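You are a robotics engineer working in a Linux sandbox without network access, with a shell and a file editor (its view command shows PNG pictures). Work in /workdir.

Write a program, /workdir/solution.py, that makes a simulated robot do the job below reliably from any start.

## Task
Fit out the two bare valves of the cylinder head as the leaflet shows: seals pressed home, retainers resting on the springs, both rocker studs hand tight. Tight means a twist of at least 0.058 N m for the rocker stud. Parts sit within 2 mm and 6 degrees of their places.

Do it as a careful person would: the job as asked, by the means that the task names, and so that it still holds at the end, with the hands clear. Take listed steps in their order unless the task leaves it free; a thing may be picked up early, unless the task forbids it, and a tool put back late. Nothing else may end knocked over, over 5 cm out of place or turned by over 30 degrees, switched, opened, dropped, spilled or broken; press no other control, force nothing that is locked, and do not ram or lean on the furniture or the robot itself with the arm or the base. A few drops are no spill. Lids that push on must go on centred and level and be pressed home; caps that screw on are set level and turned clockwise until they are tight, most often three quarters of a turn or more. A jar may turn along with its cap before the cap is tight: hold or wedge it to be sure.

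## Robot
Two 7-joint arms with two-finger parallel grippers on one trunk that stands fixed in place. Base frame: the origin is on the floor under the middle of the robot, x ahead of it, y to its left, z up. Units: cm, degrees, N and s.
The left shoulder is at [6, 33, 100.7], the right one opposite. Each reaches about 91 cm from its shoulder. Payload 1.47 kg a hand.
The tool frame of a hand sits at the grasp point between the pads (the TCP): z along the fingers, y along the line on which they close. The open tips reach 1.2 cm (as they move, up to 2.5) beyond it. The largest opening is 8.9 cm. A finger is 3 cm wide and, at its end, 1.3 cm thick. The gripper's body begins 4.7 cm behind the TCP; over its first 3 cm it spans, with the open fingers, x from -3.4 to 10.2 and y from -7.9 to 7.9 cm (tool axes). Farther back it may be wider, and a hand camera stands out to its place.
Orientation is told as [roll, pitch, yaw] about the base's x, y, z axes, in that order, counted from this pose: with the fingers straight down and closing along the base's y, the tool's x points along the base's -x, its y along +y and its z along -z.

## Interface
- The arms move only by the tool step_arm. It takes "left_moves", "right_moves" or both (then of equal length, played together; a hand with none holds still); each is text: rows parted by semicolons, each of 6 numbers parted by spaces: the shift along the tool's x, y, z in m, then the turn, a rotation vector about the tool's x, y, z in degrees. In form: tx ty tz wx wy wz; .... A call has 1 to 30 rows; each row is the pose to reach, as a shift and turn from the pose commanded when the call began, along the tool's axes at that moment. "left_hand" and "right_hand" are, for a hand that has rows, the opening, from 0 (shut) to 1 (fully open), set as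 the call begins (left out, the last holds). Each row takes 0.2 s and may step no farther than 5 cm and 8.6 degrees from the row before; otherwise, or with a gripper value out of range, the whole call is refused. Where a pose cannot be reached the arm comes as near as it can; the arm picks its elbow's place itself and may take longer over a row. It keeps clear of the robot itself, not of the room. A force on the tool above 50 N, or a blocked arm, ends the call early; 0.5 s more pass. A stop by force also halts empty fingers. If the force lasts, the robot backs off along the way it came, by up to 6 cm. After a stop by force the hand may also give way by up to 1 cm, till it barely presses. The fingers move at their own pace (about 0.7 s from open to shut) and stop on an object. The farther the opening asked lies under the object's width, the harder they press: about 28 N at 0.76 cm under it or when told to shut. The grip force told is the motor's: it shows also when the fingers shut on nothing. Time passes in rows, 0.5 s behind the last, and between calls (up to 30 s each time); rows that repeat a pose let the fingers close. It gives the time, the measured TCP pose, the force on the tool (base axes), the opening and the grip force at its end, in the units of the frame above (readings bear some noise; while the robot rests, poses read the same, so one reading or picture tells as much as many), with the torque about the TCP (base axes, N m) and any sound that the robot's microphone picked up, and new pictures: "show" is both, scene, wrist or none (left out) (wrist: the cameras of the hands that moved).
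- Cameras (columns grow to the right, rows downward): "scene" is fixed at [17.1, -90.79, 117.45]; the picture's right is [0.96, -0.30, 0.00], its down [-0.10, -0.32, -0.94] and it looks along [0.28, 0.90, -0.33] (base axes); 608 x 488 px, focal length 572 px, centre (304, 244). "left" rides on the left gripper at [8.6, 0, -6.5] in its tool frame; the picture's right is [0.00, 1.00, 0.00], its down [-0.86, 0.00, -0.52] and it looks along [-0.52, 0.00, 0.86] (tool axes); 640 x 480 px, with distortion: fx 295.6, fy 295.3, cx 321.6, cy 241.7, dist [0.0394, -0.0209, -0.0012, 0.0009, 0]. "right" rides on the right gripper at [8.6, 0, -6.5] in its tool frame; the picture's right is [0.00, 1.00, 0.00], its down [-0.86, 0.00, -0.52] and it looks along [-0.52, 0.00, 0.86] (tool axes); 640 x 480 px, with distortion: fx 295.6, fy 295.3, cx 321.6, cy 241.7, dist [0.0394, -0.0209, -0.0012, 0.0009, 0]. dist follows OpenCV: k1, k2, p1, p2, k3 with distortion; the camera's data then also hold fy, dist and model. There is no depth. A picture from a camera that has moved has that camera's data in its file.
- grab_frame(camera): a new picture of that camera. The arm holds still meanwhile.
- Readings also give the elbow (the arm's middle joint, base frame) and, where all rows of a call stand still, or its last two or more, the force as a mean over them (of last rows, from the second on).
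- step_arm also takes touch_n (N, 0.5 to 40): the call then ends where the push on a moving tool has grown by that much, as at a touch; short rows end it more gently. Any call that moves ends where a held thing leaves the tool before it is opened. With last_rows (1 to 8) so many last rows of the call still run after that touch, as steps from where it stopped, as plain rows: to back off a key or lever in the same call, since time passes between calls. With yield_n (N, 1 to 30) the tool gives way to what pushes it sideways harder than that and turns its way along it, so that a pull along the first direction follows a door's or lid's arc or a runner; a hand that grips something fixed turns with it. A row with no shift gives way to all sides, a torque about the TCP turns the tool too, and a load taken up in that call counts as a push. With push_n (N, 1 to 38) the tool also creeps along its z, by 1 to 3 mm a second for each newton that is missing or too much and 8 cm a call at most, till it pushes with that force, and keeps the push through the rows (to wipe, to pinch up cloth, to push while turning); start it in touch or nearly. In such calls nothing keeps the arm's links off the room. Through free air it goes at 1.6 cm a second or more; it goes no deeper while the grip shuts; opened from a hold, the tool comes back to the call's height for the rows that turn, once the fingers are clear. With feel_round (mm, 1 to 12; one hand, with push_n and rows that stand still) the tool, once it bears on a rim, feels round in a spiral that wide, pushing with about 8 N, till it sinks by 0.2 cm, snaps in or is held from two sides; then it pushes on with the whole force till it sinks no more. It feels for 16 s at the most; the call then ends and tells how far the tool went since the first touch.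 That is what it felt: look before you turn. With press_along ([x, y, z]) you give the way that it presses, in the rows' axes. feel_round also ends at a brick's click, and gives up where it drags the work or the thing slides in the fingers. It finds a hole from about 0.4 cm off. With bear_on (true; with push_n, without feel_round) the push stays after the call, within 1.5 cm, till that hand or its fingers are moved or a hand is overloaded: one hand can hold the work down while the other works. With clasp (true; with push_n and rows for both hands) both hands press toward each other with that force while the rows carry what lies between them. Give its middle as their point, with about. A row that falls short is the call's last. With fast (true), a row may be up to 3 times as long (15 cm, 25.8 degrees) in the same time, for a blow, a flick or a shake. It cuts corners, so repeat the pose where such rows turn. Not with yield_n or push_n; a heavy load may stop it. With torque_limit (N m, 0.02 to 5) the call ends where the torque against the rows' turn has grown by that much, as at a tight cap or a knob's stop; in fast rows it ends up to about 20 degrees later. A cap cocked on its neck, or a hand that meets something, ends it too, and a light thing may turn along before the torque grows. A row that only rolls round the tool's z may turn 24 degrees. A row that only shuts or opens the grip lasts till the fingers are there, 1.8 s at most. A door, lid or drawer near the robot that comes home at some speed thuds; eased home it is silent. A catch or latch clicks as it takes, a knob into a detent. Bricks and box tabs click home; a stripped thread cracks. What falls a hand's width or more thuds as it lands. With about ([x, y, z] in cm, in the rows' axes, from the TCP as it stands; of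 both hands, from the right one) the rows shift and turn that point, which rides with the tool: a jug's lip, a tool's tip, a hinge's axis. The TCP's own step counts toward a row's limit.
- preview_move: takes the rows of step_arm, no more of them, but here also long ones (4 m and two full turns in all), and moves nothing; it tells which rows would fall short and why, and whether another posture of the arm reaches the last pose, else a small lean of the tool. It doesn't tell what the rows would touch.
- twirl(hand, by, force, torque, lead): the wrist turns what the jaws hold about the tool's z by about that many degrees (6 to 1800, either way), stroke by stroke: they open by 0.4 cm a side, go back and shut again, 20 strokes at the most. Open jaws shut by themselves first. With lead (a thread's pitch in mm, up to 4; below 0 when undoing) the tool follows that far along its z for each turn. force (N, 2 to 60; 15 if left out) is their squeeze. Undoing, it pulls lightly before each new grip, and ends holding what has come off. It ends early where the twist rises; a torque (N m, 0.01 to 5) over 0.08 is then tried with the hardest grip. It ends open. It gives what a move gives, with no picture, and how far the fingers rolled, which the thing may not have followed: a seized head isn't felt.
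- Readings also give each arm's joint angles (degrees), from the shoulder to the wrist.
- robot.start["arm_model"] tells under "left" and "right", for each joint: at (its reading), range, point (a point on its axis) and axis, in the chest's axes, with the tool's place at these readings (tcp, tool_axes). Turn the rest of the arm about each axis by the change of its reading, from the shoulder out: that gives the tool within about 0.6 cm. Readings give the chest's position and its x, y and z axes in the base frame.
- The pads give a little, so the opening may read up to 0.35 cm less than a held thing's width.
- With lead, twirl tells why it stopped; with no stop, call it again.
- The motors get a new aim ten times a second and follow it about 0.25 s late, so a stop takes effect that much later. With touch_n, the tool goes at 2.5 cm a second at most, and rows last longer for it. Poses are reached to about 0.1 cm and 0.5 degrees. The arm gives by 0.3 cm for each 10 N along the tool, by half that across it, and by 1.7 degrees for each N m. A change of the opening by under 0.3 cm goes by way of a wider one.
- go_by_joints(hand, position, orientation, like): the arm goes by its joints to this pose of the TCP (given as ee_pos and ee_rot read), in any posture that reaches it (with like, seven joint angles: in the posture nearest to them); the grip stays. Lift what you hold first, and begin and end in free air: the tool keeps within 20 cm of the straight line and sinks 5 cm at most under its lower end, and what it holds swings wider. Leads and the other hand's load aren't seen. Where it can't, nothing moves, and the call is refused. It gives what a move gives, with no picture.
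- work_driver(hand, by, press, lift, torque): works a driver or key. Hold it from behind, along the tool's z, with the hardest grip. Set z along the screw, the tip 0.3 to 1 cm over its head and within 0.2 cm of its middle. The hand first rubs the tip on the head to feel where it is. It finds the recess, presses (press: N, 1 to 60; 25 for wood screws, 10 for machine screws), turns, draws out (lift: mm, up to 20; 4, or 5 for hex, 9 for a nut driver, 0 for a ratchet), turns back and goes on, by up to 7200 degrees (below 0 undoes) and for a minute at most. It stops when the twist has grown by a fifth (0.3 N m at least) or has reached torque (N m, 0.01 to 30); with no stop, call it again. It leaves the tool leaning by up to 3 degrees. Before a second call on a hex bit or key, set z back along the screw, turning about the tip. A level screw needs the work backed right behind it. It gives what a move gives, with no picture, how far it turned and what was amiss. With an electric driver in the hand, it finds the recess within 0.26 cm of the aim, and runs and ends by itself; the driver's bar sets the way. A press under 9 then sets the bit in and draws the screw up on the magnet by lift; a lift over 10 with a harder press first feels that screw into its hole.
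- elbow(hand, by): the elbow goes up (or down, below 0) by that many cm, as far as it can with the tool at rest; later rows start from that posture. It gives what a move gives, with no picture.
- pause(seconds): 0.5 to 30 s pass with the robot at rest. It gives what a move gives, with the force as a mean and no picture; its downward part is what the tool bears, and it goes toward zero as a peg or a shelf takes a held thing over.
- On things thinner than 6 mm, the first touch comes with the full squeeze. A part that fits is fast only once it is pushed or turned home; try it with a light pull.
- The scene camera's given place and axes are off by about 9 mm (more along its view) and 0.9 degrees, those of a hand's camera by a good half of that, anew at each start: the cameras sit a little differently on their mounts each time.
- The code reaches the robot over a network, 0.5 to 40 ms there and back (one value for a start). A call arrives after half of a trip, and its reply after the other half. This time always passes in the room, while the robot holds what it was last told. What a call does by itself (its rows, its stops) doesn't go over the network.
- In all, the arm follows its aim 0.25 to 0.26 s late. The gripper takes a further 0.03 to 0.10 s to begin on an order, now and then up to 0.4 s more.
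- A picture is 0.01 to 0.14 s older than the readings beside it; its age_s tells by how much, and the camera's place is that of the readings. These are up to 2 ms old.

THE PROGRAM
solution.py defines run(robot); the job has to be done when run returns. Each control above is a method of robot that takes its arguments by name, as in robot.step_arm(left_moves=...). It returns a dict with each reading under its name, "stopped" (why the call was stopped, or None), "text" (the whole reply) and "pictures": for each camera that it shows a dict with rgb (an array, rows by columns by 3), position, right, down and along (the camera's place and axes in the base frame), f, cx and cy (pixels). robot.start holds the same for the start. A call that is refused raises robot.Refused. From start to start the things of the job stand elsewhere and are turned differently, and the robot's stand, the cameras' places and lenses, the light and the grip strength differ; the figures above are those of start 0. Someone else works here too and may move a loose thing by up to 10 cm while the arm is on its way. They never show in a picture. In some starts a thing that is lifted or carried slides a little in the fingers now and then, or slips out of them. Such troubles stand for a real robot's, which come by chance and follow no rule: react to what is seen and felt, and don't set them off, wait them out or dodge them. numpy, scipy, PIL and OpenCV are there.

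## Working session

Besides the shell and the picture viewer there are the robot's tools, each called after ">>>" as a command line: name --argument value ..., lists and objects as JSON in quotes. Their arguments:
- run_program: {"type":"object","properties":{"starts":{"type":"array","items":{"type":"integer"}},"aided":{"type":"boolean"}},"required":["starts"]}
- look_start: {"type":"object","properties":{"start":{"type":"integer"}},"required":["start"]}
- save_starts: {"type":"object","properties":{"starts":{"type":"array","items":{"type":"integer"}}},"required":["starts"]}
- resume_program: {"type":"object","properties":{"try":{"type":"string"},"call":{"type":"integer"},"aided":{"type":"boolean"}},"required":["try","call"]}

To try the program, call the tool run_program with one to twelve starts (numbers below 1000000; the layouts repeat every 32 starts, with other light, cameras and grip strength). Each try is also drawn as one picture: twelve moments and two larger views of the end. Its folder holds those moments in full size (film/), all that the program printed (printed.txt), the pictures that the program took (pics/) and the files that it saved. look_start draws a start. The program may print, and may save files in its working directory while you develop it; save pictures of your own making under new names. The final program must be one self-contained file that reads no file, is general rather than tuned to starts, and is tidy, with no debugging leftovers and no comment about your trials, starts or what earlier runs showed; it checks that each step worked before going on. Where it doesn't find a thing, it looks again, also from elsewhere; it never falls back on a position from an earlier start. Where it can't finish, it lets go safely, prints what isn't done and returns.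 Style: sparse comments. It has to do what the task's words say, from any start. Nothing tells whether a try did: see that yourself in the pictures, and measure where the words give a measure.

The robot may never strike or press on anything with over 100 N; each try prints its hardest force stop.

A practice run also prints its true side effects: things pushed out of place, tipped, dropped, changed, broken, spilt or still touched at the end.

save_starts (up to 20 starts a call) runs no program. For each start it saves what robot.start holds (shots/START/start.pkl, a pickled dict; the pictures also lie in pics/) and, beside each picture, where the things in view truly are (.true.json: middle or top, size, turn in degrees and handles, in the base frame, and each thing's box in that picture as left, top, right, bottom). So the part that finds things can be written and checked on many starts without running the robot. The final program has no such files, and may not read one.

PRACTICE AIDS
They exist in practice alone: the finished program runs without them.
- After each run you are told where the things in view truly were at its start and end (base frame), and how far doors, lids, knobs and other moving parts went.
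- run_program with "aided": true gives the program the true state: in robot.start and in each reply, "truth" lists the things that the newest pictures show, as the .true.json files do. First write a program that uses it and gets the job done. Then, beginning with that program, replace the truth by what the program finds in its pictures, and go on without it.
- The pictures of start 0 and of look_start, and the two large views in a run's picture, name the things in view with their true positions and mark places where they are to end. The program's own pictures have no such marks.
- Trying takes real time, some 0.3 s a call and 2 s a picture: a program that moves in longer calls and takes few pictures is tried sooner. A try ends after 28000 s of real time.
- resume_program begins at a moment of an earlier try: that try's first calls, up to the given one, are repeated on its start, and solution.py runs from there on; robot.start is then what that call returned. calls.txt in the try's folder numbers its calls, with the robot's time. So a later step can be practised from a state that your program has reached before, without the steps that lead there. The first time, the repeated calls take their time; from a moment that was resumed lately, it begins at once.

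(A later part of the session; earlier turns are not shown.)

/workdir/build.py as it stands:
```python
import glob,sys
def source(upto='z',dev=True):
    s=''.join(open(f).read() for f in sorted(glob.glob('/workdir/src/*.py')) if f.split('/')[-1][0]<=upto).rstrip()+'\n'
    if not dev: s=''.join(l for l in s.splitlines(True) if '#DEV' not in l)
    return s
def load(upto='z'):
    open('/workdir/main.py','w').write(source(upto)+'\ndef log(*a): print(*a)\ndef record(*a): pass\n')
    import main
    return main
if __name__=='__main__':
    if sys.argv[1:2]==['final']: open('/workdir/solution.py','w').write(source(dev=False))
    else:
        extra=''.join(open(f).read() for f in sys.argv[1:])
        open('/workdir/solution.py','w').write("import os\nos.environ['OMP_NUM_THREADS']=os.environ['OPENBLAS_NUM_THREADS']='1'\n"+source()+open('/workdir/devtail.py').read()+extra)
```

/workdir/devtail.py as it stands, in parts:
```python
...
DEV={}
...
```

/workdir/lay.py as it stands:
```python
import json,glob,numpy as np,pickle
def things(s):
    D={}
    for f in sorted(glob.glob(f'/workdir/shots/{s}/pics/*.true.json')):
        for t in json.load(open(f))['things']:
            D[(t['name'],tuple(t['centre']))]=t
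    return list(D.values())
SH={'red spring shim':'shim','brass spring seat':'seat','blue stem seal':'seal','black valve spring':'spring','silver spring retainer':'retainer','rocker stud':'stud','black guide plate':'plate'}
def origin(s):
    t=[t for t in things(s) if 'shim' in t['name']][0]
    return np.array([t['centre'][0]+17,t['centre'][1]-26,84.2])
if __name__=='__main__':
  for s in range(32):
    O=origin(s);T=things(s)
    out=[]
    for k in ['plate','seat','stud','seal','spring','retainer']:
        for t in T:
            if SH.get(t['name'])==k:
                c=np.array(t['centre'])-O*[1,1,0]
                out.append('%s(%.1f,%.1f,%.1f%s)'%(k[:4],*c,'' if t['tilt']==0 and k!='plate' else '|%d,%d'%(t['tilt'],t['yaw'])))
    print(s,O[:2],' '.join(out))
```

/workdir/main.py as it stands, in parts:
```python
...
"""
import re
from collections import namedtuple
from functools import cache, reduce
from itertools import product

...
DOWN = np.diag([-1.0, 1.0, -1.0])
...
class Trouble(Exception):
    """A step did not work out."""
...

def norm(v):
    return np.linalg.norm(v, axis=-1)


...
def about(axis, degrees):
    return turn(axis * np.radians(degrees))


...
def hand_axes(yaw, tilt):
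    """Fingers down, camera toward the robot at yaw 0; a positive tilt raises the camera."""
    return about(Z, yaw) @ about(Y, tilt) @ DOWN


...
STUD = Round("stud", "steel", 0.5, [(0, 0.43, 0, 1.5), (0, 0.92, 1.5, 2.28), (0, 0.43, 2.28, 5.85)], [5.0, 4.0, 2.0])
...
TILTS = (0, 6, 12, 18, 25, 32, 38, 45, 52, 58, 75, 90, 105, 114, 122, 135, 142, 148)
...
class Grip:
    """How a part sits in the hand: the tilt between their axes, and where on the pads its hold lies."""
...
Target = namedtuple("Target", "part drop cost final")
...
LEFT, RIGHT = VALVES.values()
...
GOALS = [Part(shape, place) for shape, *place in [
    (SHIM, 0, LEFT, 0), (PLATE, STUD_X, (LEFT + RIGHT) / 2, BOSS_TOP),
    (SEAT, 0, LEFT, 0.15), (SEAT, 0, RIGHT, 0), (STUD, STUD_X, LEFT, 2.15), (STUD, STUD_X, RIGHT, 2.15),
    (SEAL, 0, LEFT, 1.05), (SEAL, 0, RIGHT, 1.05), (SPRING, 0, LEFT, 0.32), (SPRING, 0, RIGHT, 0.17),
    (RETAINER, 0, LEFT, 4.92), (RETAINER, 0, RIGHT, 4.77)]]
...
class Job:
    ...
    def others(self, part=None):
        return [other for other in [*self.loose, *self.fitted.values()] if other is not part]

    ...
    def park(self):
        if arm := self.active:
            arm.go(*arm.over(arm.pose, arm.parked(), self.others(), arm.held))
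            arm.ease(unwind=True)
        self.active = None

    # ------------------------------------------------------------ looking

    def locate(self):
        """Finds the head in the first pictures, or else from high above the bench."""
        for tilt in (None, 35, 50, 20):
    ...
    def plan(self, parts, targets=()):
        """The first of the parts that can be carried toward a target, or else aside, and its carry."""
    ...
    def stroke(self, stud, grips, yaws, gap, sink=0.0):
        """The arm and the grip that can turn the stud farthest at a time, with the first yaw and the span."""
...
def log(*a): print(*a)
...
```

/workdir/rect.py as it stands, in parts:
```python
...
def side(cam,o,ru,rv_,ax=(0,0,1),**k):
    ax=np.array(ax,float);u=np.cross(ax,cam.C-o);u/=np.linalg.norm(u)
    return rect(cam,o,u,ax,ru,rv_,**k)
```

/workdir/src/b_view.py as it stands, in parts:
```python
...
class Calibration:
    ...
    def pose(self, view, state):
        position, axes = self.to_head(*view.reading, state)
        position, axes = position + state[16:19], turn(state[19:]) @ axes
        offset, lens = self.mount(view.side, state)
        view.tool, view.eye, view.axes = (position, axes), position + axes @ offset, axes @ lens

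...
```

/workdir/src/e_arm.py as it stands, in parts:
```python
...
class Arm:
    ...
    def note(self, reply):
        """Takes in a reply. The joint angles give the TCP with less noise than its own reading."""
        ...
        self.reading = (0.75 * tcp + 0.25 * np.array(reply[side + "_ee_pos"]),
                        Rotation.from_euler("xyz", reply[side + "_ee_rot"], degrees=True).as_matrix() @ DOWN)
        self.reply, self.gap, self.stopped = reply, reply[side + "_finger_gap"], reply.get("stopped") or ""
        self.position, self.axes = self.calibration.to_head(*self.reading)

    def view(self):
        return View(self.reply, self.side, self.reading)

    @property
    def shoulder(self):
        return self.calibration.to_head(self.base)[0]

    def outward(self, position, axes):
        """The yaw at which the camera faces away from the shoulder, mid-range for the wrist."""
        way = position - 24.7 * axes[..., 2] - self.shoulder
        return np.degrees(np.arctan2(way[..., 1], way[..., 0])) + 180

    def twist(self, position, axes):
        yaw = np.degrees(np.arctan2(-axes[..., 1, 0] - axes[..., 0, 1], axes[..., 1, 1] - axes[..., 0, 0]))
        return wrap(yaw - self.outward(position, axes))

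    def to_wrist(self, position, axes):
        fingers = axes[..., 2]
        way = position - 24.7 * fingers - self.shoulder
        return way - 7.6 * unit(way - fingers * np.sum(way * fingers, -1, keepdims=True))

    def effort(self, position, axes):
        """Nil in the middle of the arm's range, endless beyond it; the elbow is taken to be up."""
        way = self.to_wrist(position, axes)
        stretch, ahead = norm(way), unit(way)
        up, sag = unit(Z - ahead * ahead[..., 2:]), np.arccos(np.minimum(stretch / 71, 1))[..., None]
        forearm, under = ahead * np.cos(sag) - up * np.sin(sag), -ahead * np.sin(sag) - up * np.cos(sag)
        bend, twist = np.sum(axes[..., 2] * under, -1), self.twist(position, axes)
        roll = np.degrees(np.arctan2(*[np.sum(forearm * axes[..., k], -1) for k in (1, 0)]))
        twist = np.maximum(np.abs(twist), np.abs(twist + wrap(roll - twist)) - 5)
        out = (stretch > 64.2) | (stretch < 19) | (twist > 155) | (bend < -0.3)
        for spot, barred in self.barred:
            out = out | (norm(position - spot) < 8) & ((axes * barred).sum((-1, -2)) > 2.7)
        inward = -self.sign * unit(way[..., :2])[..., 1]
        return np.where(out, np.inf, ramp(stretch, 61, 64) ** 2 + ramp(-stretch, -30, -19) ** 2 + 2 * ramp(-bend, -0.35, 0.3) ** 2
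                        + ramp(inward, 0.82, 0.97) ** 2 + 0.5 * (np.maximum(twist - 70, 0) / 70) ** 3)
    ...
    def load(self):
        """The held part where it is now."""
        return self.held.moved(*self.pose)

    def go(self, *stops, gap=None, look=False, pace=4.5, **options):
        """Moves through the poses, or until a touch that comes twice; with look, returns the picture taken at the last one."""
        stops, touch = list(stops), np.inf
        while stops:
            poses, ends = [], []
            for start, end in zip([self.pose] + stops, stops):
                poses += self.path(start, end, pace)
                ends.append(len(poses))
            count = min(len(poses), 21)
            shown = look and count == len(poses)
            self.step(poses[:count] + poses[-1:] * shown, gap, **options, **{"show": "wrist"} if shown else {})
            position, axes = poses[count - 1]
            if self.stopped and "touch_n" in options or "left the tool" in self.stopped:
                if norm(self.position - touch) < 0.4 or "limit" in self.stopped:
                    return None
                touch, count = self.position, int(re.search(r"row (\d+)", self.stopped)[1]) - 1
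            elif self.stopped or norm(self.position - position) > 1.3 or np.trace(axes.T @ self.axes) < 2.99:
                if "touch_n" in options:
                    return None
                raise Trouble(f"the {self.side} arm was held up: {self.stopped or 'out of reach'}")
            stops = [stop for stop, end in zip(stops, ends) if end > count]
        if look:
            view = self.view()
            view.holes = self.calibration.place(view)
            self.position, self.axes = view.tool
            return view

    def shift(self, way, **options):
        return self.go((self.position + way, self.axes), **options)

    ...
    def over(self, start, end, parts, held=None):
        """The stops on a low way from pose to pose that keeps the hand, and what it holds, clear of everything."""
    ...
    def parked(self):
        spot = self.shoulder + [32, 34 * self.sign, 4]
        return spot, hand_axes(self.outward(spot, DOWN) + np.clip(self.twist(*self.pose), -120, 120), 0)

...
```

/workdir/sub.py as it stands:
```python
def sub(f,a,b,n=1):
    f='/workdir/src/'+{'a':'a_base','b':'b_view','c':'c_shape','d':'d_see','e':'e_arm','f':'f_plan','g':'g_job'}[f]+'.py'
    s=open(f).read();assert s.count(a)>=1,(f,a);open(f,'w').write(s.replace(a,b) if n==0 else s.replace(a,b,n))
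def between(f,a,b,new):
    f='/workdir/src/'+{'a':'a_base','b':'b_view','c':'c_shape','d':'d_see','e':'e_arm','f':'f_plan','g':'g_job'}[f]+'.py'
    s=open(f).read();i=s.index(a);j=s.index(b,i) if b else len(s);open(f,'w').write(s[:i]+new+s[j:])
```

```bash
cd /workdir && cat src/d_see.py; cat devtail.py
```

```text
# ---------------------------------------------------------------- finding parts

EDGE, COLOURED, PLAIN = range(3)


def ramp(value, low, high):
    return np.clip((value - low) / (high - low), 0, 1)


def sample(image, pixels):
    flat = pixels.astype(np.float32).reshape(-1, pixels.shape[-2], 2)
    return cv2.remap(image, flat, None, cv2.INTER_LINEAR).reshape(pixels.shape[:-1] + image.shape[2:])


class Sight:
    """What a view shows of edges and of the parts' colours."""

    BLURS = (0, 1.2, 2.5)
    WOOD = np.array([(x, y, TABLE) for x in (-26, -24, -22, -11.5) for y in range(-36, 37, 3)], float)
    RACK = np.array([(x, y, RACK_TOP) for x in (-19.2, -14.8) for y in range(-19, 29, 2)], float)
    DECK = np.array([(x, y, 0) for x in (-3.6, 2.5, 7.8) for y in range(-21, 22, 3)], float)

    def __init__(self, view):
        self.view = view
        self.free = np.ones(view.rgb.shape[:2], np.float32)
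        for side in (-1, 1):
            corners = [(x, side * (view.gap / 2 + out), tip_reach(view.gap) - height)
                       for x in (-1.6, 1.6) for out, height in ((0, -0.1), (0.6, -0.1), (0, 8), (4, 8))]
            cv2.fillConvexPoly(self.free, cv2.convexHull(np.int32(view.project(view.tool[0] + corners @ view.tool[1].T))), 0)
        self.free[:2] = self.free[-55:] = self.free[:, [0, 1, -2, -1]] = 0
        red, green, blue = cv2.split(np.log(cv2.GaussianBlur(view.rgb.astype(np.float32), (0, 0), 0.7) + 12))
        light, warmth, redness = (red + green + blue) / 3, red - blue, red - green

        slopes = [cv2.Scharr(c, -1, 1, 0) / 32 + 1j * cv2.Scharr(c, -1, 0, 1) / 32
                  for c in (light, cv2.GaussianBlur(warmth, (0, 0), 0.5) * 1.3)]
        strength = np.sqrt(sum(np.abs(s) ** 2 for s in slopes)) + 1e-6
        field = sum(s * s for s in slopes) / strength / (cv2.dilate(strength, np.ones((5, 5))) + 0.025)
        self.edges = self.levels(np.dstack([field.real, field.imag]).astype(np.float32), 0.35)

        wood, rack, deck = (view.project(p[self.shows(p + 0.1 * Z)]) for p in (self.WOOD, self.RACK, self.DECK))
        casts = [sample(warmth, p) - own for p, own in ((wood, 0.24), (rack, 0), (deck, -0.05)) if len(p)]
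        warmth = cv2.GaussianBlur(warmth, (0, 0), 0.6) - (np.median(np.concatenate(casts)) if casts else 0)
        shade = (np.median(sample(light, rack)) if len(rack) > 7 else np.percentile(light, 90)) - light
        blue, red = ramp(-warmth, 0.25, 0.55), ramp(redness, 0.3, 0.5)
        pale = ramp(-warmth, -0.17, -0.07) * (1 - blue)
        steel = pale * ramp(shade, 0.05, 0.3)
        self.colours = {name: self.levels(np.uint8(255 * image)) for name, image in dict(
            blue=blue, red=red, brass=ramp(warmth, 0.33, 0.52) * (1 - red), pale=pale, steel=steel,
            black=(steel + ramp(shade, 0.8, 1.3) * (1 - blue)) / 2).items()}

    def levels(self, image, gain=0.0):
        return [cv2.addWeighted(cv2.GaussianBlur(image, (0, 0), blur), 1 + gain * blur, image, 0, 0) if blur else image
                for blur in self.BLURS]

    def shows(self, points, parts=()):
        """Which points lie in the picture, hidden neither by a finger nor by the room or the parts."""
        view = self.view
        pixels = view.project(points)
        shown = sample(self.free, pixels) > 0.5
        in_tool = (points - view.tool[0]) @ view.tool[1]
        shown |= (np.abs(in_tool[:, 1]) < view.gap / 2 + 0.1) & (np.abs(pixels - view.centre) < view.centre - [4, 58]).all(1)
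        shown &= (points - view.eye) @ view.axes[:, 2] > 3
        steps = np.array([0.4, 0.8, 1.2, 1.7, 2.3, 3, 3.7, 4.5, 5.5, 6.5, 7.5, 9, 11, 14])[:, None, None]
        way = view.eye - points[shown]
        shown[shown] = (clearance(points[shown] + np.minimum(steps, 0.7 * norm(way)[:, None]) * unit(way), parts) > 0).all(0)
        return shown

    def model(self, part, others):
        """The part's visible edges and colour probes, with their pixels and how these follow its pose."""
        view, shape = self.view, part.shape
        eye = part.local(view.eye)

        def clear(points, steps):
            return (shape.distance(points + steps[:, None, None] * unit(eye - points)) > -0.012).all(0)

        ahead = np.r_[np.arange(0.06, 1, 0.1), np.arange(1.1, 4.6, 0.22)]
        edges, steps = shape.edges(eye)
        points = np.concatenate([edges, shape.faces, shape.around])
        kinds = np.r_[np.full(len(edges), EDGE), np.where(shape.plain, PLAIN, COLOURED), np.full(len(shape.around), PLAIN)]
        keep = clear(points, ahead)
        keep[-len(shape.around):] &= clear(shape.around, -ahead)
        whole = np.bincount(kinds[keep], minlength=3) + 1e-6
        keep[keep] = self.shows(part.place(points[keep]), others)
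        share = keep[kinds == EDGE].sum() / whole[EDGE]
        if share < 0.25:
            return None
        world, kinds = part.place(points[keep]), kinds[keep]
        pixels = view.project(world)
        moves = [*np.eye(3), *[np.cross(axis, world - part.middle) for axis in np.eye(3)]]
        slopes = np.stack([view.project(world + 0.01 * move) - pixels for move in moves]) / 0.01
        along = (view.project(part.place((edges + 0.01 * steps)[keep[:len(edges)]])) - pixels[kinds == EDGE]) @ [100, 100j]
        normals = -along ** 2 / (np.abs(along) + 1e-9)
        tones = np.where(kinds == PLAIN, -1 / whole[PLAIN], 1 / whole[COLOURED])[kinds != EDGE]
        length = np.abs(along).sum()
        return pixels, slopes, np.c_[normals.real, normals.imag], tones * length / share, length

    def rate(self, shape, model, changes, level):
        """Sums of the edges' and of the colour's support for each change of the pose."""
        pixels, slopes, normals, tones, _ = model
        pixels = pixels + np.tensordot(changes, slopes, 1)
        edges = (sample(self.edges[level], pixels[:, :len(normals)]) * normals).sum((1, 2))
        colour = sample(self.colours[shape.colour][level], pixels[:, len(normals):]) @ tones / 255 if len(tones) else 0 * edges
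        return np.array([edges, colour])


def fit(part, sights, play, others=(), basis=np.eye(3), colour=0.6, stages=4):
    """The pose near the part's that the sights support best.

    The play is how far it may shift (cm) and turn (degrees) along and about the axes of the basis.
    """
    play = np.array(play) * ([1] * 3 + [np.pi / 180] * 3)
    scale = np.kron(np.eye(2), basis.T) * play[:, None]
    random = np.random.default_rng(0)
    gone, spread = np.zeros(6), np.eye(6)
    part = Part(part.shape, part.position, part.axes)
    for stage in range(stages + 1):
        models = [(sight, model) for sight in sights if (model := sight.model(part, others))]
        if not models:
            return part
        length = sum(model[4] for _, model in models)

        def rate(changes, level):
            return sum(sight.rate(part.shape, model, changes @ scale, level) for sight, model in models) / length

        if stage == stages:
            part.edge_score, tone = rate(np.zeros((1, 6)), 0)[:, 0]
            part.score = part.edge_score + colour * tone
            return part
        mean = np.zeros(6)
        for _ in range(3):
            tries = mean + random.standard_normal((160, 6)) @ np.linalg.cholesky(spread + 1e-5 * np.eye(6)).T
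            blur = np.mean([np.tensordot((tries[:20] - mean) @ scale, m[1][:, ::5], 1).std() for _, m in models])
            edges, colours = rate(tries, 0 if stage == stages - 1 else np.searchsorted([1.2, 3], blur))
            best = tries[np.argsort(0.008 * ((tries + gone) ** 2).sum(1) - edges - colour * colours)[:16]]
            spread = 0.25 * spread + 0.75 * (best - mean).T @ (best - mean) / 16
            mean = best.mean(0)
        gone, change = gone + mean, mean @ scale
        part = Part.around(part.shape, part.middle + change[:3], turn(change[3:]) @ part.axes)


def ground(x, y):
    """The height of the table, the rack or the deck."""
    return np.select([(np.abs(x - RACK_X) < 2.8) & (beyond(y, -27.6, 29) < 0), (x > -4.6) & (np.abs(y) < 24)],
                     [RACK_TOP, 0], TABLE)


def resting(shape, x, y, lean=0, heading=0):
    """A part on the ground there, leaning so much toward the heading."""
    lean += 6 * (shape is STUD and lean == 90)
    part = Part.around(shape, np.array([x, y, 0.0]), about(Z, heading) @ about(Y, lean))
    part.position[2] += ground(x, y) - part.place(shape.rims[0])[:, 2].min() + 0.3 * (shape is PLATE)
    return part


def settled(part):
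    """Sets a disc that seems to lie flat on the ground exactly so."""
    flat = resting(part.shape, *part.middle[:2], 180 * (part.lean > 90))
    if part.shape.height < 1 and not 7 < part.lean < 173 and abs(flat.middle[2] - part.middle[2]) < 0.25:
        part.position, part.axes = flat.position, flat.axes
    return part


def guesses(shape, x, y):
    """Ways in which a part may rest there, each with its play: the plain ones, and those that need a prop."""
    def ways(leans, step, play, lift=0):
        parts = [resting(shape, x, y, lean, heading) for lean in leans for heading in range(0, 360, step)]
        return [(Part(shape, part.position + lift * Z, part.axes), play) for part in parts]

    if shape is PLATE:
        return ways([0], 30, (0.8, 0.8, 0.2, 2, 2, 14), 1.2 * (ground(x, y) == RACK_TOP)), []
    if shape.height < 1:
        flat, propped = (0.35, 0.35, 0.07, 1, 1, 0), (0.35, 0.35, 0.25, 10, 10, 0)
        if np.hypot(x - RACK_X, y - PEGS[nearest(y, PEGS)]) < 2:
            return ways([0], 360, propped[:3] + flat[3:], 0.85) + ways([0], 360, flat), ways([20], 60, propped)
        sides = 1 if shape is SHIM else 2
        return ways([0, 180][:sides], 360, flat), ways([20, 160][:sides], 60, propped)
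    standing = ways([0, 180] if shape is SEAL else [0], 360, (0.4, 0.4, 0.05, 1, 1, 0))
    if shape is SEAL:
        return standing + ways([90], 45, (0.3, 0.3, 0.05, 1, 1, 22)), ways([60], 45, (0.3, 0.3, 0.15, 15, 15, 22))
    lying = ways([90], 30, (0.7, 0.7, 0.05, 1, 1, 14))
    return standing + lying[:6 if shape is SPRING else 12], []


def best_pose(shape, x, y, sights, others):
    """The part of this shape that the sights show best near the place."""
    spots = np.r_[ring(1, 0.8, 6)[0], ring(0.7, 1.7, 6)[0]] + [x, y, ground(x, y)]
    sights = [sight for sight in sights if sight.shows(spots).mean() > 0.3]
    sights = sorted(sights, key=lambda sight: norm(sight.view.eye - [x, y, TABLE]))[:5]
    fits = []
    for ways, doubt in zip(guesses(shape, x, y), (0, 0.03)):
        tries = [(fit(guess, sights[:3], play, others, stages=1), play) for guess, play in ways]
        for part, play in sorted(tries, key=lambda tried: -tried[0].score)[:3]:
            fits.append(fit(part, sights, np.multiply(play, 0.6), others))
            fits[-1].score -= doubt + 2 * max(0, fits[-1].sunk(others) - 0.2)
    return settled(max(fits, key=lambda part: part.score))


class Search:
    """Looks for parts in several sights at once, either on the table and the rack or on the head's deck."""

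    def __init__(self, sights, deck=False):
        self.sights = sights
        self.x, self.y = np.meshgrid(np.arange(*(-5, 9) if deck else (-28, 3), 0.25), np.arange(-44, 47, 0.25), indexing="ij")
        floor = ground(self.x, self.y)
        roomy = (floor == RACK_TOP) | (room_distance(np.dstack([self.x, self.y, floor + 0.6])) > 0.3)
        self.zone = roomy & ((floor == 0) == deck)
        self.layers = [self.layer(height) for height in (0.9, 1.6)]

    def layer(self, height):
        """Maps of the colours and of the edges at a height over the ground, as a mean of the sights."""
        points = np.dstack([self.x, self.y, ground(self.x, self.y) + height])
        coarse = points[::4, ::4] + [0.4, 0.4, 0]
        maps, total = {}, 0.1
        for sight in self.sights:
            shown = sight.shows(coarse.reshape(-1, 3)).reshape(coarse.shape[:2]).repeat(4, 0).repeat(4, 1)
            share, pixels = shown * self.zone * (20 / norm(points - sight.view.eye)) ** 2, sight.view.project(points)
            heading = unit(sight.view.project(points + 0.1 * X) - pixels) @ [1, 1j]
            seen = {name: sample(levels[0], pixels) / 255 for name, levels in sight.colours.items()}
            seen["edges"] = sample(sight.edges[1], pixels) @ [1, -1j] * heading ** 2
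            maps = {name: maps.get(name, 0) + share * values for name, values in seen.items()}
            total = total + share
        return {name: values / total * (total > 0.15) for name, values in maps.items()}

    def peaks(self, shape, taken, count):
        """Likely places: more of the part's colour lies there than round them, or a disc's rim."""
        votes, size = 0, 4 * min(shape.radius, 3)
        offsets = np.arange(-9, 10)[:, None] + 1j * np.arange(-9, 10) + 1e-6
        rim = np.exp(-(np.abs(offsets) - size) ** 2) * (np.abs(offsets) / offsets) ** 2
        for maps in self.layers:
            colour = maps[shape.colour]
            level = cv2.GaussianBlur(colour, (0, 0), 0.55 * size) - 0.9 * cv2.GaussianBlur(colour, (0, 0), 1.5 * size)
            if shape.height < 1:
                level += 2 * (cv2.filter2D(maps["edges"].real, -1, rim.real)
                              - cv2.filter2D(maps["edges"].imag, -1, rim.imag)) / np.abs(rim).sum()
            votes = np.maximum(votes, level * self.zone)
        for part in taken:
            points = np.dstack([self.x, self.y, np.full_like(self.x, part.middle[2])])
            votes[(part.distance(points) < 0.5 * shape.radius) | (norm(points - part.middle) < 1.2)] = 0
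        for _ in range(count):
            k = np.unravel_index(votes.argmax(), votes.shape)
            if votes[k] < 0.05:
                return
            yield self.x[k], self.y[k]
            votes[np.hypot(self.x - self.x[k], self.y - self.y[k]) < 1 + shape.radius] = 0

    def find(self, shape, count, taken):
        """Up to so many parts of the shape, apart from those already taken."""
        found = []
        for x, y in self.peaks(shape, taken, count + 5):
            if sum(part.score > 1.3 * shape.sure for part in found) >= count:
                break
            if all(norm(part.middle[:2] - [x, y]) > shape.radius + 1 for part in found if part.score > shape.sure):
                found.append(best_pose(shape, x, y, self.sights, taken))
        found = sorted((part for part in found if part.score > shape.sure), key=lambda part: -part.score)
        return [part for k, part in enumerate(found)
                if all(norm(part.middle - other.middle) > 1.5 * shape.radius for other in found[:k])][:count]



import pickle,time,traceback
cv2.setNumThreads(1)
class Logged:
    def __init__(s,robot):
        s._r=robot;s.start=robot.start;s.Refused=robot.Refused;s.n=0;s.last=robot.start;s.f=open('log.pkl','wb');s.truth={}
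    def __getattr__(s,name):
        f=getattr(s._r,name)
        def call(**kw):
            s.n+=1
            o=f(**kw)
            if 't' in o: s.last=o
            pickle.dump((s.n,name,kw,{k:v for k,v in o.items() if k!='pictures'}),s.f);s.f.flush()
            return o
        return call
DEV={}
def log(*a):
    r=DEV['robot']
    if DEV.get('prev')==(r.n,str(a)): return
    DEV['prev']=r.n,str(a)
    with open('dev.txt','a') as f: print('%3d %4.0f'%(r.n,r.last['t']),*a,file=f)
_print=print
def print(*a,**k):
    _print(*a,**k)
    if not k: log('!!',*a)
def flat(p): return p.shape.name,p.position,p.axes
def truth_near(p,goal=None):
    T=DEV['robot'].last.get('truth') or [];cal=DEV['job'].calibration
    c=p.middle if p.shape.round else p.place(np.array([1.1,0,.6]))
    T=[t for t in T if t['name'].endswith(p.shape.name)]
    if not T: return None
    t=min(T,key=lambda t:norm(cal.to_head(np.array(t['centre']))[0]-c))
    o=DEV.get('origin',cal.state[:3])
    if goal: return 'T %s l%d'%(np.round(np.array(t['centre'])-o-(c-p.position)-goal.position,2),t['tilt'])
    return np.array(t['centre'])-o,t['tilt'],t['yaw'],c
def record(tag,view,prior,others,seen):
    t=truth_near(seen)
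    log(tag,seen.shape.name,'h%d s%.2f'%(view.holes,seen.score),'d',np.round(seen.middle-prior.middle,2),'at',np.round(seen.position,2),'l%.1f'%seen.lean,*(['ERR',np.round(t[3]-t[0],2),'l%d'%t[1]] if t else []))
    with open('fits.pkl','ab') as f: pickle.dump((DEV['robot'].n,tag,view.__dict__,flat(prior),[flat(o) for o in others],flat(seen),t),f)
def describe(c):
    g=c.grip;tip=g.position+g.axes[:,2]*tip_reach(g.width)
    a=g.pose(c.part,c.pick.spin);b=g.pose(c.target.part,c.place.spin)
    return '== %s %s %s b%d e%.1f/%.1f c%.1f(%.1f,%.1f,%.1f) t%d gap%.1f way%d %s'%(c.part.shape.name,np.round(c.part.middle,1),c.arm.side,g.tilt,tip[2],tip[0],c.cost,g.cost,c.pick.cost,c.place.cost,angle(a[1][:,2],-Z),c.pick.gap-g.width,len(c.pick.empty),'' if c.target.final else 'REST %s'%np.round(c.target.part.middle))
def record_survey(views,job):
    with open('surveys.pkl','ab') as f: pickle.dump((DEV['robot'].n,[v.__dict__ for v in views],[flat(p) for p in job.loose],[flat(p) for p in job.fitted.values()],job.calibration.__dict__),f)
def checkpoint(job):
    with open('states.pkl','ab') as f: pickle.dump((DEV['robot'].n,job.calibration.__dict__,[flat(p) for p in job.loose],{GOALS.index(g):flat(p) for g,p in job.fitted.items()},[STEPS.index(s) for s in job.done],job.active and job.active.side,job.surveys,DEV['robot'].start['arm_model'],DEV.get('origin')),f)
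def restore(robot,run,n):
    import glob
    S={s.name:s for s in(SHIM,PLATE,SEAT,STUD,SEAL,SPRING,RETAINER)}
    with open(glob.glob('/workdir/runs/'+run+'/states.pkl')[0],'rb') as f:
        while (st:=pickle.load(f))[0]!=n: pass
    robot.start['arm_model']=st[7];job=Job(robot);job.calibration.__dict__.update(st[1])
    if st[8] is not None: DEV['origin']=st[8]
    job.loose=[Part(S[a],b,c) for a,b,c in st[2]];job.fitted={GOALS[k]:Part(S[a],b,c) for k,(a,b,c) in st[3].items()};job.done={STEPS[k] for k in st[4]};job.surveys=st[6]
    for a in job.arms:
        a.note(a.reply)
        if a.side==st[5]: job.active=a
    return job
_run=run;_init=Job.__init__
def init(self,robot): _init(self,robot);DEV['job']=self
Job.__init__=init
def run(robot):
    DEV['robot']=r=Logged(robot);t0=time.time()
    for t in robot.start.get('truth') or []:
        if 'shim' in t['name'] and robot.start['t']==0: DEV['origin']=np.array([t['centre'][0]+17,t['centre'][1]-26,84.2])
    try: (DEV.get('main') or _run)(r)
    except Exception: print(traceback.format_exc())
    log('end real %.0f cpu %.0f'%(time.time()-t0,time.process_time()))
```

```bash
cd /workdir && python3 - <<'E'
from sub import *
between('e',"    @property\n    def wound",None,'''    @property
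    def wound(self):
        """Whether the shoulder or the wrist has swung over into a posture that has little range left."""
        _, second, third, _, fifth, sixth, _ = self.reply[self.side + "_joint angles"]
        return abs(third) > (90 if second < 0 else 140) or abs(fifth) > 125 or sixth < -35

    def ease(self):
        """Raises an elbow that has drifted aside."""
        if 35 < abs(self.reply[self.side + "_joint angles"][2]) < 90:
            with suppress(self.robot.Refused):
                self.note(self.robot.elbow(hand=self.side, by=20))

    def unwind(self):
        """Goes by the joints to the parking place, in a posture with range to spare."""
        spot, turned = self.parked()[0], about(Z, self.calibration.state[3] * 180 / np.pi)
        position = self.reading[0] + turned @ (spot - self.position)
        rotation = Rotation.from_matrix(turned @ hand_axes(self.outward(spot, DOWN), 0) @ DOWN)
        log('unwind', self.side, self.reply[self.side + '_joint angles'])  #DEV
        with suppress(self.robot.Refused):
            self.note(self.robot.go_by_joints(hand=self.side, position=list(position), like=[-45, 20, 0, 90, 0, 70, 0],
                                              orientation=list(rotation.as_euler("xyz", degrees=True))))
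        log('   ->', self.reply[self.side + '_joint angles'], self.stopped)  #DEV


''')
sub('a','import re\nfrom collections import namedtuple\n','import re\nfrom collections import namedtuple\nfrom contextlib import suppress\n')
sub('a','''def norm(v):''','''class Short(Trouble):
    """An arm fell short of a pose."""


def norm(v):''')
sub('e','''                raise Trouble(f"the {self.side} arm was held up: {self.stopped or 'out of reach'}")''',
'''                if self.stopped:
                    raise Trouble(f"the {self.side} arm was held up: {self.stopped}")
                raise Short(f"the {self.side} arm fell short")''')
sub('g','''            arm.go(*arm.over(arm.pose, arm.parked(), self.others(), arm.held))
            arm.ease(unwind=True)
''','''            try:
                arm.go(*arm.over(arm.pose, arm.parked(), self.others(), arm.held))
            except Short:
                arm.shift(Z * max(16 - arm.position[2], 0.1), touch_n=8)
            if arm.wound or norm(arm.position - arm.parked()[0]) > 8:
                arm.unwind()
            arm.ease()
''')
E
cat src/b_view.py | sed -n 1,176p; cat t21.py t15.py t10.py
```

```text
# ---------------------------------------------------------------- cameras

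def dark_spots(rgb):
    """Centres and radii, in pixels, of the dark ellipses on an even ground."""
    grey = cv2.cvtColor(rgb, cv2.COLOR_RGB2GRAY).astype(np.float32)
    ground = cv2.morphologyEx(cv2.GaussianBlur(grey, (0, 0), 1), cv2.MORPH_CLOSE, np.ones((41, 41)))
    dark = (grey + 3 < 0.5 * (ground + 3)).astype(np.uint8)
    spots = []
    for outline in cv2.findContours(dark, cv2.RETR_LIST, cv2.CHAIN_APPROX_NONE)[0]:
        area = cv2.contourArea(outline)
        if not 8 <= len(outline) <= 160 or area < 6:
            continue
        (x, y), (w, h), slant = cv2.fitEllipse(outline)
        if not 0.88 < area / (np.pi * w * h / 4 + 1e-9) < 1.1 or min(w, h) < 0.3 * max(w, h):
            continue
        r, x0, y0 = int(max(w, h) / 2 + 5), round(x), round(y)
        if not (r <= x0 < grey.shape[1] - r and r <= y0 < grey.shape[0] - r):
            continue
        rows, cols = np.mgrid[y0 - r:y0 + r + 1, x0 - r:x0 + r + 1]
        patch = grey[rows, cols]
        q = (cols - x + 1j * (rows - y)) * np.exp(-1j * np.radians(slant))
        core, edge, rim = ((q.real / (w / 2 + k)) ** 2 + (q.imag / (h / 2 + k)) ** 2 < 1
                           for k in (-0.2 * min(w, h), 2.2, 4))
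        if not core.any():
            continue
        ring = patch[rim & ~edge]
        low, high = np.median(patch[core]), np.median(ring)
        if low >= 0.55 * high or np.percentile(ring, 5) < 0.6 * high:
            continue
        weight = np.clip((0.8 * high + 0.2 * low - patch) / (0.6 * (high - low)), 0, 1) * edge
        spots.append((np.average(cols, weights=weight), np.average(rows, weights=weight), max(w, h) / 2 + 0.5))
    return np.array(spots).reshape(-1, 3)


class View:
    """A hand camera's picture, with the places of the camera and of the tool."""

    def __init__(self, reply, side, reading):
        picture = reply["pictures"][side]
        self.side, self.rgb, self.gap = side, np.asarray(picture["rgb"]), reply[side + "_finger_gap"]
        self.focal = np.array([picture["f"], picture.get("fy", picture["f"])])
        self.centre = np.array([picture["cx"], picture["cy"]])
        self.dist = np.array(picture.get("dist", np.zeros(5)), float)
        self.eye = np.array(picture["position"], float)
        self.axes = np.array([picture["right"], picture["down"], picture["along"]], float).T
        self.reading = self.tool = reading
        self.spots = dark_spots(self.rgb)

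    def project(self, points):
        q = (points - self.eye) @ self.axes
        depth = np.maximum(q[..., 2], 0.1)
        x, y = q[..., 0] / depth, q[..., 1] / depth
        r = np.minimum(x * x + y * y, 2.2)
        k1, k2, p1, p2, _ = self.dist
        k = 1 + k1 * r + k2 * r * r
        return np.stack([x * k + 2 * p1 * x * y + p2 * (r + 2 * x * x),
                         y * k + p1 * (r + 2 * y * y) + 2 * p2 * x * y], -1) * self.focal + self.centre

    def rays(self, pixels):
        flat = ((np.reshape(pixels, (-1, 1, 2)) - self.centre) / self.focal).astype(float)
        flat = cv2.undistortPoints(flat, np.eye(3), self.dist)[:, 0]
        return unit(np.c_[flat, np.ones(len(flat))] @ self.axes.T)

    def on_level(self, pixels, height):
        rays = self.rays(pixels)
        return self.eye + rays * ((height - self.eye[2]) / np.minimum(rays[:, 2], -1e-3))[:, None]

    def spot_size(self, points, radius):
        return radius * self.focal[0] / np.maximum((points - self.eye) @ self.axes[:, 2], 0.1)


def find_head(view):
    """Lets the dark spots vote for the head's place: (votes, x, y, z, yaw) in the base frame."""
    best = (0,)
    if len(view.spots) < 6:
        return best
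    for height in np.arange(78.0, 91.0, 2.0):
        seen, holes = [], []
        for hole in HOLES:
            points = view.on_level(view.spots[:, :2], height + hole[2])
            fits = np.abs(np.log(view.spots[:, 2] / view.spot_size(points, hole[3]))) < 0.5
            seen += list(points[fits, :2])
            holes += [hole[:2]] * fits.sum()
        for yaw in np.radians(np.arange(-21, 22, 1.5)) if seen else ():
            origins = np.array(seen) - np.array(holes) @ turn(Z * yaw)[:2, :2].T
            weights = np.exp(-norm(origins[:, None] - origins) ** 2 / 0.9)
            votes = weights.sum(1)
            k = votes.argmax()
            if votes[k] > best[0]:
                best = (votes[k], *(weights[k] @ origins / votes[k]), height, yaw)
    return best


class Calibration:
    """Kalman filter for the head's place and for how each camera sits on its hand."""

    JITTER = np.array([0.045] * 3 + [0.001] * 3)

    def __init__(self, head, views):
        self.state = np.r_[head, np.zeros(12)]
        self.spread = np.diag(np.square([1.5, 1.5, 2.5, 0.04] + ([0.5] * 3 + [0.01] * 3) * 2))
        self.mounts = {v.side: ((v.eye - v.reading[0]) @ v.reading[1], v.reading[1].T @ v.axes) for v in views}

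    def to_head(self, position, axes=np.eye(3), state=None):
        state = self.state if state is None else state
        back = turn(-Z * state[3])
        return back @ (position - state[:3]), back @ axes

    def mount(self, side, state=None):
        error = (self.state if state is None else state)[4 + 6 * SIDES.index(side):][:6]
        position, axes = self.mounts[side]
        return position + error[:3], axes @ turn(error[3:])

    def felt_height(self, height):
        gain = self.spread[2] / (self.spread[2, 2] + 0.04 ** 2)
        self.state, self.spread = self.state + gain * (height - self.state[2]), self.spread - np.outer(gain, self.spread[2])

    def pose(self, view, state):
        position, axes = self.to_head(*view.reading, state)
        position, axes = position + state[16:19], turn(state[19:]) @ axes
        offset, lens = self.mount(view.side, state)
        view.tool, view.eye, view.axes = (position, axes), position + axes @ offset, axes @ lens

    def place(self, view, learn=True):
        """Sets the view's pose by the holes that it shows, and tells how many they are."""
        def predict(state):
            self.pose(view, state)
            return view.project(HOLES[:, :3])

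        prior = np.r_[self.state, np.zeros(6)]
        spread = np.diag(np.r_[np.zeros(16), self.JITTER ** 2])
        spread[:16, :16] = self.spread
        state, pairs = prior, []
        for _ in range(4 if len(view.spots) else 0):
            slopes = np.stack([predict(state + d) - predict(state - d) for d in np.eye(22) * 1e-4], -1) / 2e-4
            misses = view.spots[:, :2] - predict(state)[:, None] - (slopes @ (prior - state))[:, None]
            sizes = view.spots[:, 2] / view.spot_size(HOLES[:, :3], HOLES[:, 3])[:, None]
            pairs, change, after = self.associate(misses, np.abs(np.log(sizes)) < 0.4, slopes, spread)
            state = prior + change
        if len(pairs) < (3 if np.trace(self.spread) > 0.5 else 2):
            state = prior
        elif learn and len(pairs) > 3:
            self.state, self.spread = state[:16], after[:16, :16]
        self.pose(view, state)
        return len(pairs)

    @staticmethod
    def associate(misses, allowed, slopes, spread):
        """The largest set of hole and spot pairs that agree, grown from each likely first pair."""
        def distances(change, spread):
            inverse = np.linalg.inv(slopes @ spread @ slopes.transpose(0, 2, 1) + 0.06 * np.eye(2))
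            rest = misses - (slopes @ change)[:, None]
            return np.where(allowed, np.einsum("hsi,hij,hsj->hs", rest, inverse, rest), np.inf), rest, inverse

        best = ([], np.zeros(22), spread)
        first = distances(best[1], spread)[0]
        for seed in np.argsort(first, axis=None)[:12]:
            pairs, change, now = [], np.zeros(22), spread
            hole, spot = np.unravel_index(seed, first.shape)
            if (hole, spot) in best[0]:
                continue
            while True:
                far, rest, inverse = distances(change, now)
                if pairs:
                    far[[h for h, _ in pairs]] = np.inf
                    hole, spot = np.unravel_index(far.argmin(), far.shape)
                if far[hole, spot] > 14:
                    break
                gain = now @ slopes[hole].T @ inverse[hole]
                change, now = change + gain @ rest[hole, spot], now - gain @ slopes[hole] @ now
                pairs.append((hole, spot))
            if len(pairs) > len(best[0]):
                best = (pairs, change, (now + now.T) / 2)
        return best


from t15 import *
job=setup(15);job.loose=[p for p in job.loose if p.shape in (RETAINER,)]
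for x in (-12.5,-11,-9.8):
    for sh,g in((SPRING,8),(STUD,4),(SEAL,6)):
        test(job,resting(sh,x,-11.3,90,90),GOALS[g])
for x,y in ((-23,20),(-12.4,12),(-11,12),(-9.3,14),(-2.7,11.4),(2.3,11.3),(6.5,-1),(0,0)):
    test(job,resting(SHIM,x,y),GOALS[0])
    test(job,resting(RETAINER,x,y),GOALS[10])
    test(job,resting(SEAT,x,y),GOALS[2])
from t10 import *
import main
main.log=lambda *a:None;main.describe=lambda c:''
def test(job,p,goal):
    t=time.time();job.loose.append(p)
    r=job.plan([p],[Target(goal,goal.shape.drop,0,True)]);job.loose.remove(p)
    print(p.shape.name,np.round(p.middle,1),'l%d'%p.lean,(desc(r[1])+('' if r[1].target.final else '->l%d'%(r[1].target.part.lean))) if r else None,'%.0fs'%(time.time()-t),flush=True)
if __name__=='__main__':
  job=setup(1);job.loose=[p for p in job.loose if p.shape in (RETAINER,SPRING)]
  for x,y in ((-23,20),(-11.7,20.3),(-2.2,11.4),(-9.3,14)):
    test(job,resting(SHIM,x,y),GOALS[0])
    test(job,resting(SEAT,x,y,180),GOALS[2])
    test(job,resting(RETAINER,x,y,180),GOALS[10])
  for x in (-10.8,-11.4):
    for h in (0,20): test(job,resting(SEAL,x,2.1,90,h),GOALS[7])
  test(job,resting(SEAL,-11.3,.6),GOALS[7])
import os
os.environ['OMP_NUM_THREADS']=os.environ['OPENBLAS_NUM_THREADS']='1'
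import build;build.load()
from main import *
from lay import things,origin,SH
import pickle,sys,time,types
SHP=dict(shim=SHIM,plate=PLATE,seat=SEAT,stud=STUD,seal=SEAL,spring=SPRING,retainer=RETAINER)
def parts(s):
    if os.path.exists(f'v/det{s}.pkl') and len(d:=pickle.load(open(f'v/det{s}.pkl','rb')))==12:
        return [Part(SHP[n.split()[-1]],a,b) for n,a,b in d]
    out=[]
    for t in things(s):
        if t['name'] in SH:
            sh=SHP[SH[t['name']]];c=np.array(t['centre'])-origin(s)
            if sh is PLATE: ax=about(Z,t['yaw']+90);out.append(Part(sh,c-ax@[1.1,0,.6],ax));continue
            h=0 if t['tilt']>50 and c[0]>-17 else 180 if t['tilt']>50 else 90
            if s==26 and sh is SEAL: h=20
            if sh.height<1 and t['tilt']: h=-90 if min(PEGS,key=lambda y:abs(y-c[1]))>c[1] else 90
            out.append(Part.around(sh,c+[0,0,.03],about(Z,h)@about(Y,t['tilt'])))
    return out
def desc(c):
    g=c.grip;tilt=g.tilt;tip=g.position+g.axes[:,2]*tip_reach(g.width)
    a=g.pose(c.part,c.pick.spin);b=g.pose(c.target.part,c.place.spin)
    return '%s%s b%d e%.1f/%.1f c%.1f(%.1f,%.1f,%.1f) t%d'%(c.part.shape.name[:4],c.arm.side[0].upper(),tilt,tip[2],tip[0],c.cost,g.cost,c.pick.cost,c.place.cost,angle(a[1][:,2],-Z))
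def setup(s):
    st=pickle.load(open(f'shots/{s}/start.pkl','rb'));st['arm_model']=pickle.load(open('runs/011_start1/arm_model.pkl','rb'))
    job=Job(types.SimpleNamespace(start=st));job.calibration=cal=Calibration(np.r_[origin(s),0],[a.view() for a in job.arms])
    for a in job.arms: a.calibration=cal;a.note(a.reply)
    job.loose=parts(s);job.in_reach=lambda *a:True
    return job
if __name__=='__main__':
  import main;main.log=lambda *a:None;main.describe=lambda c:''
  for s in map(int,sys.argv[1:]):
    job=setup(s);out=[];t0=time.time()
    for goal in GOALS:
        sh=goal.shape
        for k in range(5):
            t1=time.time()
            try: p,c=job.plan(goal)
            except Lost as e:
                p=[p for p in job.loose if p.shape is sh][0];out.append('NONE %s %s l%d'%(sh.name,np.round(p.middle,1),p.lean));job.loose.remove(p);break
            job.loose.remove(p)
            if c.cost>5 or time.time()-t1>25 or not c.target.final or len(sys.argv)<4: out.append(desc(c)+('' if c.target.final else '->l%d'%(c.target.part.lean))+' %.0fs'%(time.time()-t1))
            if c.target.final: break
            job.loose.append(c.target.part)
        job.fitted[goal]=Part(sh,goal.position)
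        if goal is GOALS[5]:
            for g in GOALS[4:6]: job.fitted[g].position[2]-=1.1
    print(s,'%.0fs'%(time.time()-t0),' | '.join(out),flush=True)
```

```bash
cd /workdir && python3 - <<'E'
s=open('t10.py').read()
a=s.index("            try: p,c=job.plan(goal)");b=s.index("            job.loose.remove(p)\n            if c.cost")
s=s[:a]+'''            ps=sorted((p for p in job.loose if p.shape is sh),key=lambda p:p.lean>35)
            r=job.plan(ps,[Target(goal,sh.drop,0,True)])
            if not r:
                p=ps[0];out.append('NONE %s %s l%d'%(sh.name,np.round(p.middle,1),p.lean));job.loose.remove(p);break
            p,c=r
'''+s[b:]
s=s.replace("            for g in GOALS[4:6]: job.fitted[g].position[2]-=1.1\n","""            for g in GOALS[4:6]:
                stud=job.fitted[g]
                try:
                    arm,grip,first,span=job.stroke(stud,[Grip(STUD, STUD.holds[0], tilt, 0.9, 0) for tilt in TILTS[:9]],np.arange(360,0,-5),2.2,1.1);out.append('S%s%d/%d'%(arm.side[0],grip.tilt,span))
                    stud.position[2]-=1.1
                    arm,grip,first,span=job.stroke(stud,[Grip(STUD, STUD.holds[2], tilt, 0.28 - tilt / 43, -1.15) for tilt in range(0, 22, 3)],np.arange(194, 146, -2) + 18 * (stud.position[1] < LEFT - 1), 2.1);out.append('H%s%d/%d'%(arm.side[0],grip.tilt,span))
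                except Trouble as e: out.append('TROUBLE '+str(e))
""")
open('t10.py','w').write(s)
E
ls shots | tr '\n' ' '; ls runs/011_start1/arm_model.pkl; python3 -c "import build;build.load()"; (timeout 560 python3 t10.py $(seq 0 2 31) > o1.txt 2>&1 &  sleep 3; timeout 560 python3 t10.py $(seq 1 2 31) > o2.txt 2>&1; wait); cat o1.txt o2.txt | sort -n | cut -c1-420
```

```text
0 1 10 11 12 13 14 15 16 17 18 19 2 20 21 22 23 24 25 26 27 28 29 3 30 31 4 5 6 7 8 9 runs/011_start1/arm_model.pkl
0 42s studL b58 e3.6/0.2 c8.6(2.2,3.7,2.4) t38 6s | Sl0/165 | Hl9/34 | Sl0/165 | Hl9/34
1 50s Sl0/165 | Hl9/34 | Sl0/165 | Hl9/34
2 28s Sl0/165 | Hl9/34 | Sl0/165 | Hl9/34 | sealR b38 e1.0/-1.0 c6.6(2.0,3.0,1.3) t38 4s
3 31s studR b58 e3.6/0.2 c8.1(2.2,3.5,2.2) t38 10s | Sl0/165 | Hl9/34 | Sl0/165 | Hl9/34
4 18s Sl12/150 | Hl9/34 | Sr18/140 | Hl9/34
5 59s Sl0/165 | Hl9/34 | Sl0/165 | Hl9/34 | sealR b-32 e0.9/-0.2 c14.9(8.0,3.2,1.1) t32->l0 12s | spriL b-45 e3.9/0.4 c5.3(0.8,2.9,1.4) t45 36s
6 21s Sr6/165 | Hr9/34 | Sr0/165 | Hr9/34 | sealL b38 e1.1/-0.3 c14.0(5.4,4.7,1.4) t38->l0 11s
7 27s Sl0/165 | Hl9/34 | Sl0/165 | Hl9/34
8 65s Sl0/165 | Hl9/34 | Sl0/165 | Hl9/34 | spriL b-58 e3.2/-0.1 c6.8(1.2,2.4,3.0) t32 38s
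9 123s Sl0/165 | Hl9/34 | Sl0/165 | Hl9/34 | spriR b114 e3.2/-0.0 c9.8(1.1,1.5,0.8) t24->l90 88s | spriR b52 e4.0/-0.4 c5.2(0.8,1.7,2.5) t38 26s
10 46s Sr25/125 | Hr18/36 | Sr25/140 | Hr9/34
11 26s studR b58 e4.1/0.5 c13.2(4.8,4.6,3.0) t38->l0 5s | Sl0/165 | Hl9/34 | Sl0/165 | Hl9/34
12 84s studR b-122 e3.0/-0.3 c15.4(2.1,2.6,2.3) t27->l96 42s | studR b-58 e3.6/-0.2 c7.0(2.2,2.4,2.1) t38 5s | Sl0/165 | Hl9/34 | Sl0/165 | Hl9/34 | sealL b-38 e1.1/0.3 c14.9(5.4,5.0,1.4) t38->l0 18s
13 41s studL b-114 e2.1/0.3 c11.2(1.5,2.1,0.3) t18->l96 27s | studL b58 e3.6/0.2 c6.0(2.2,1.5,2.0) t38 4s | Sr18/140 | Hl9/34 | Sr6/160 | Hr9/34
14 77s guidR b18 e0.9/1.5 c7.4(3.4,0.4,1.6) t18 1s | seatR b12 e0.6/-1.4 c5.1(2.3,0.3,2.2) t11 17s | Sr25/100 | Hl18/36 | Sr25/125 | Hr9/34 | sealL b32 e0.9/-1.0 c5.3(2.0,2.0,1.0) t32 6s | spriL b-58 e4.1/0.3 c5.0(0.8,1.4,2.6) t32 19s
15 98s Sl0/165 | Hl9/34 | Sl0/165 | Hl9/34 | NONE seal [ -7.8   7.5 -10.1] l61
16 53s guidR b18 e0.9/1.5 c7.4(3.4,0.4,1.5) t18 1s | seatR b12 e0.6/-1.4 c5.1(2.3,0.4,2.2) t11 18s | Sr25/100 | Hl18/36 | Sr25/125 | Hr9/34
17 62s studL b-114 e2.1/0.3 c12.5(1.5,1.9,0.3) t18->l96 30s | studR b58 e3.6/0.2 c7.5(2.2,2.5,2.5) t38 4s | Sl0/165 | Hl9/34 | Sl0/165 | Hl9/34
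18 51s seatR b12 e0.6/-1.4 c5.3(2.3,0.3,2.4) t2 6s | Sl25/115 | Hl9/34 | Sr32/120 | Hr18/36
20 18s Sr18/145 | Hl9/34 | Sr6/165 | Hr9/34
22 25s Sl0/165 | Hl9/34 | Sl0/165 | Hl9/34
```

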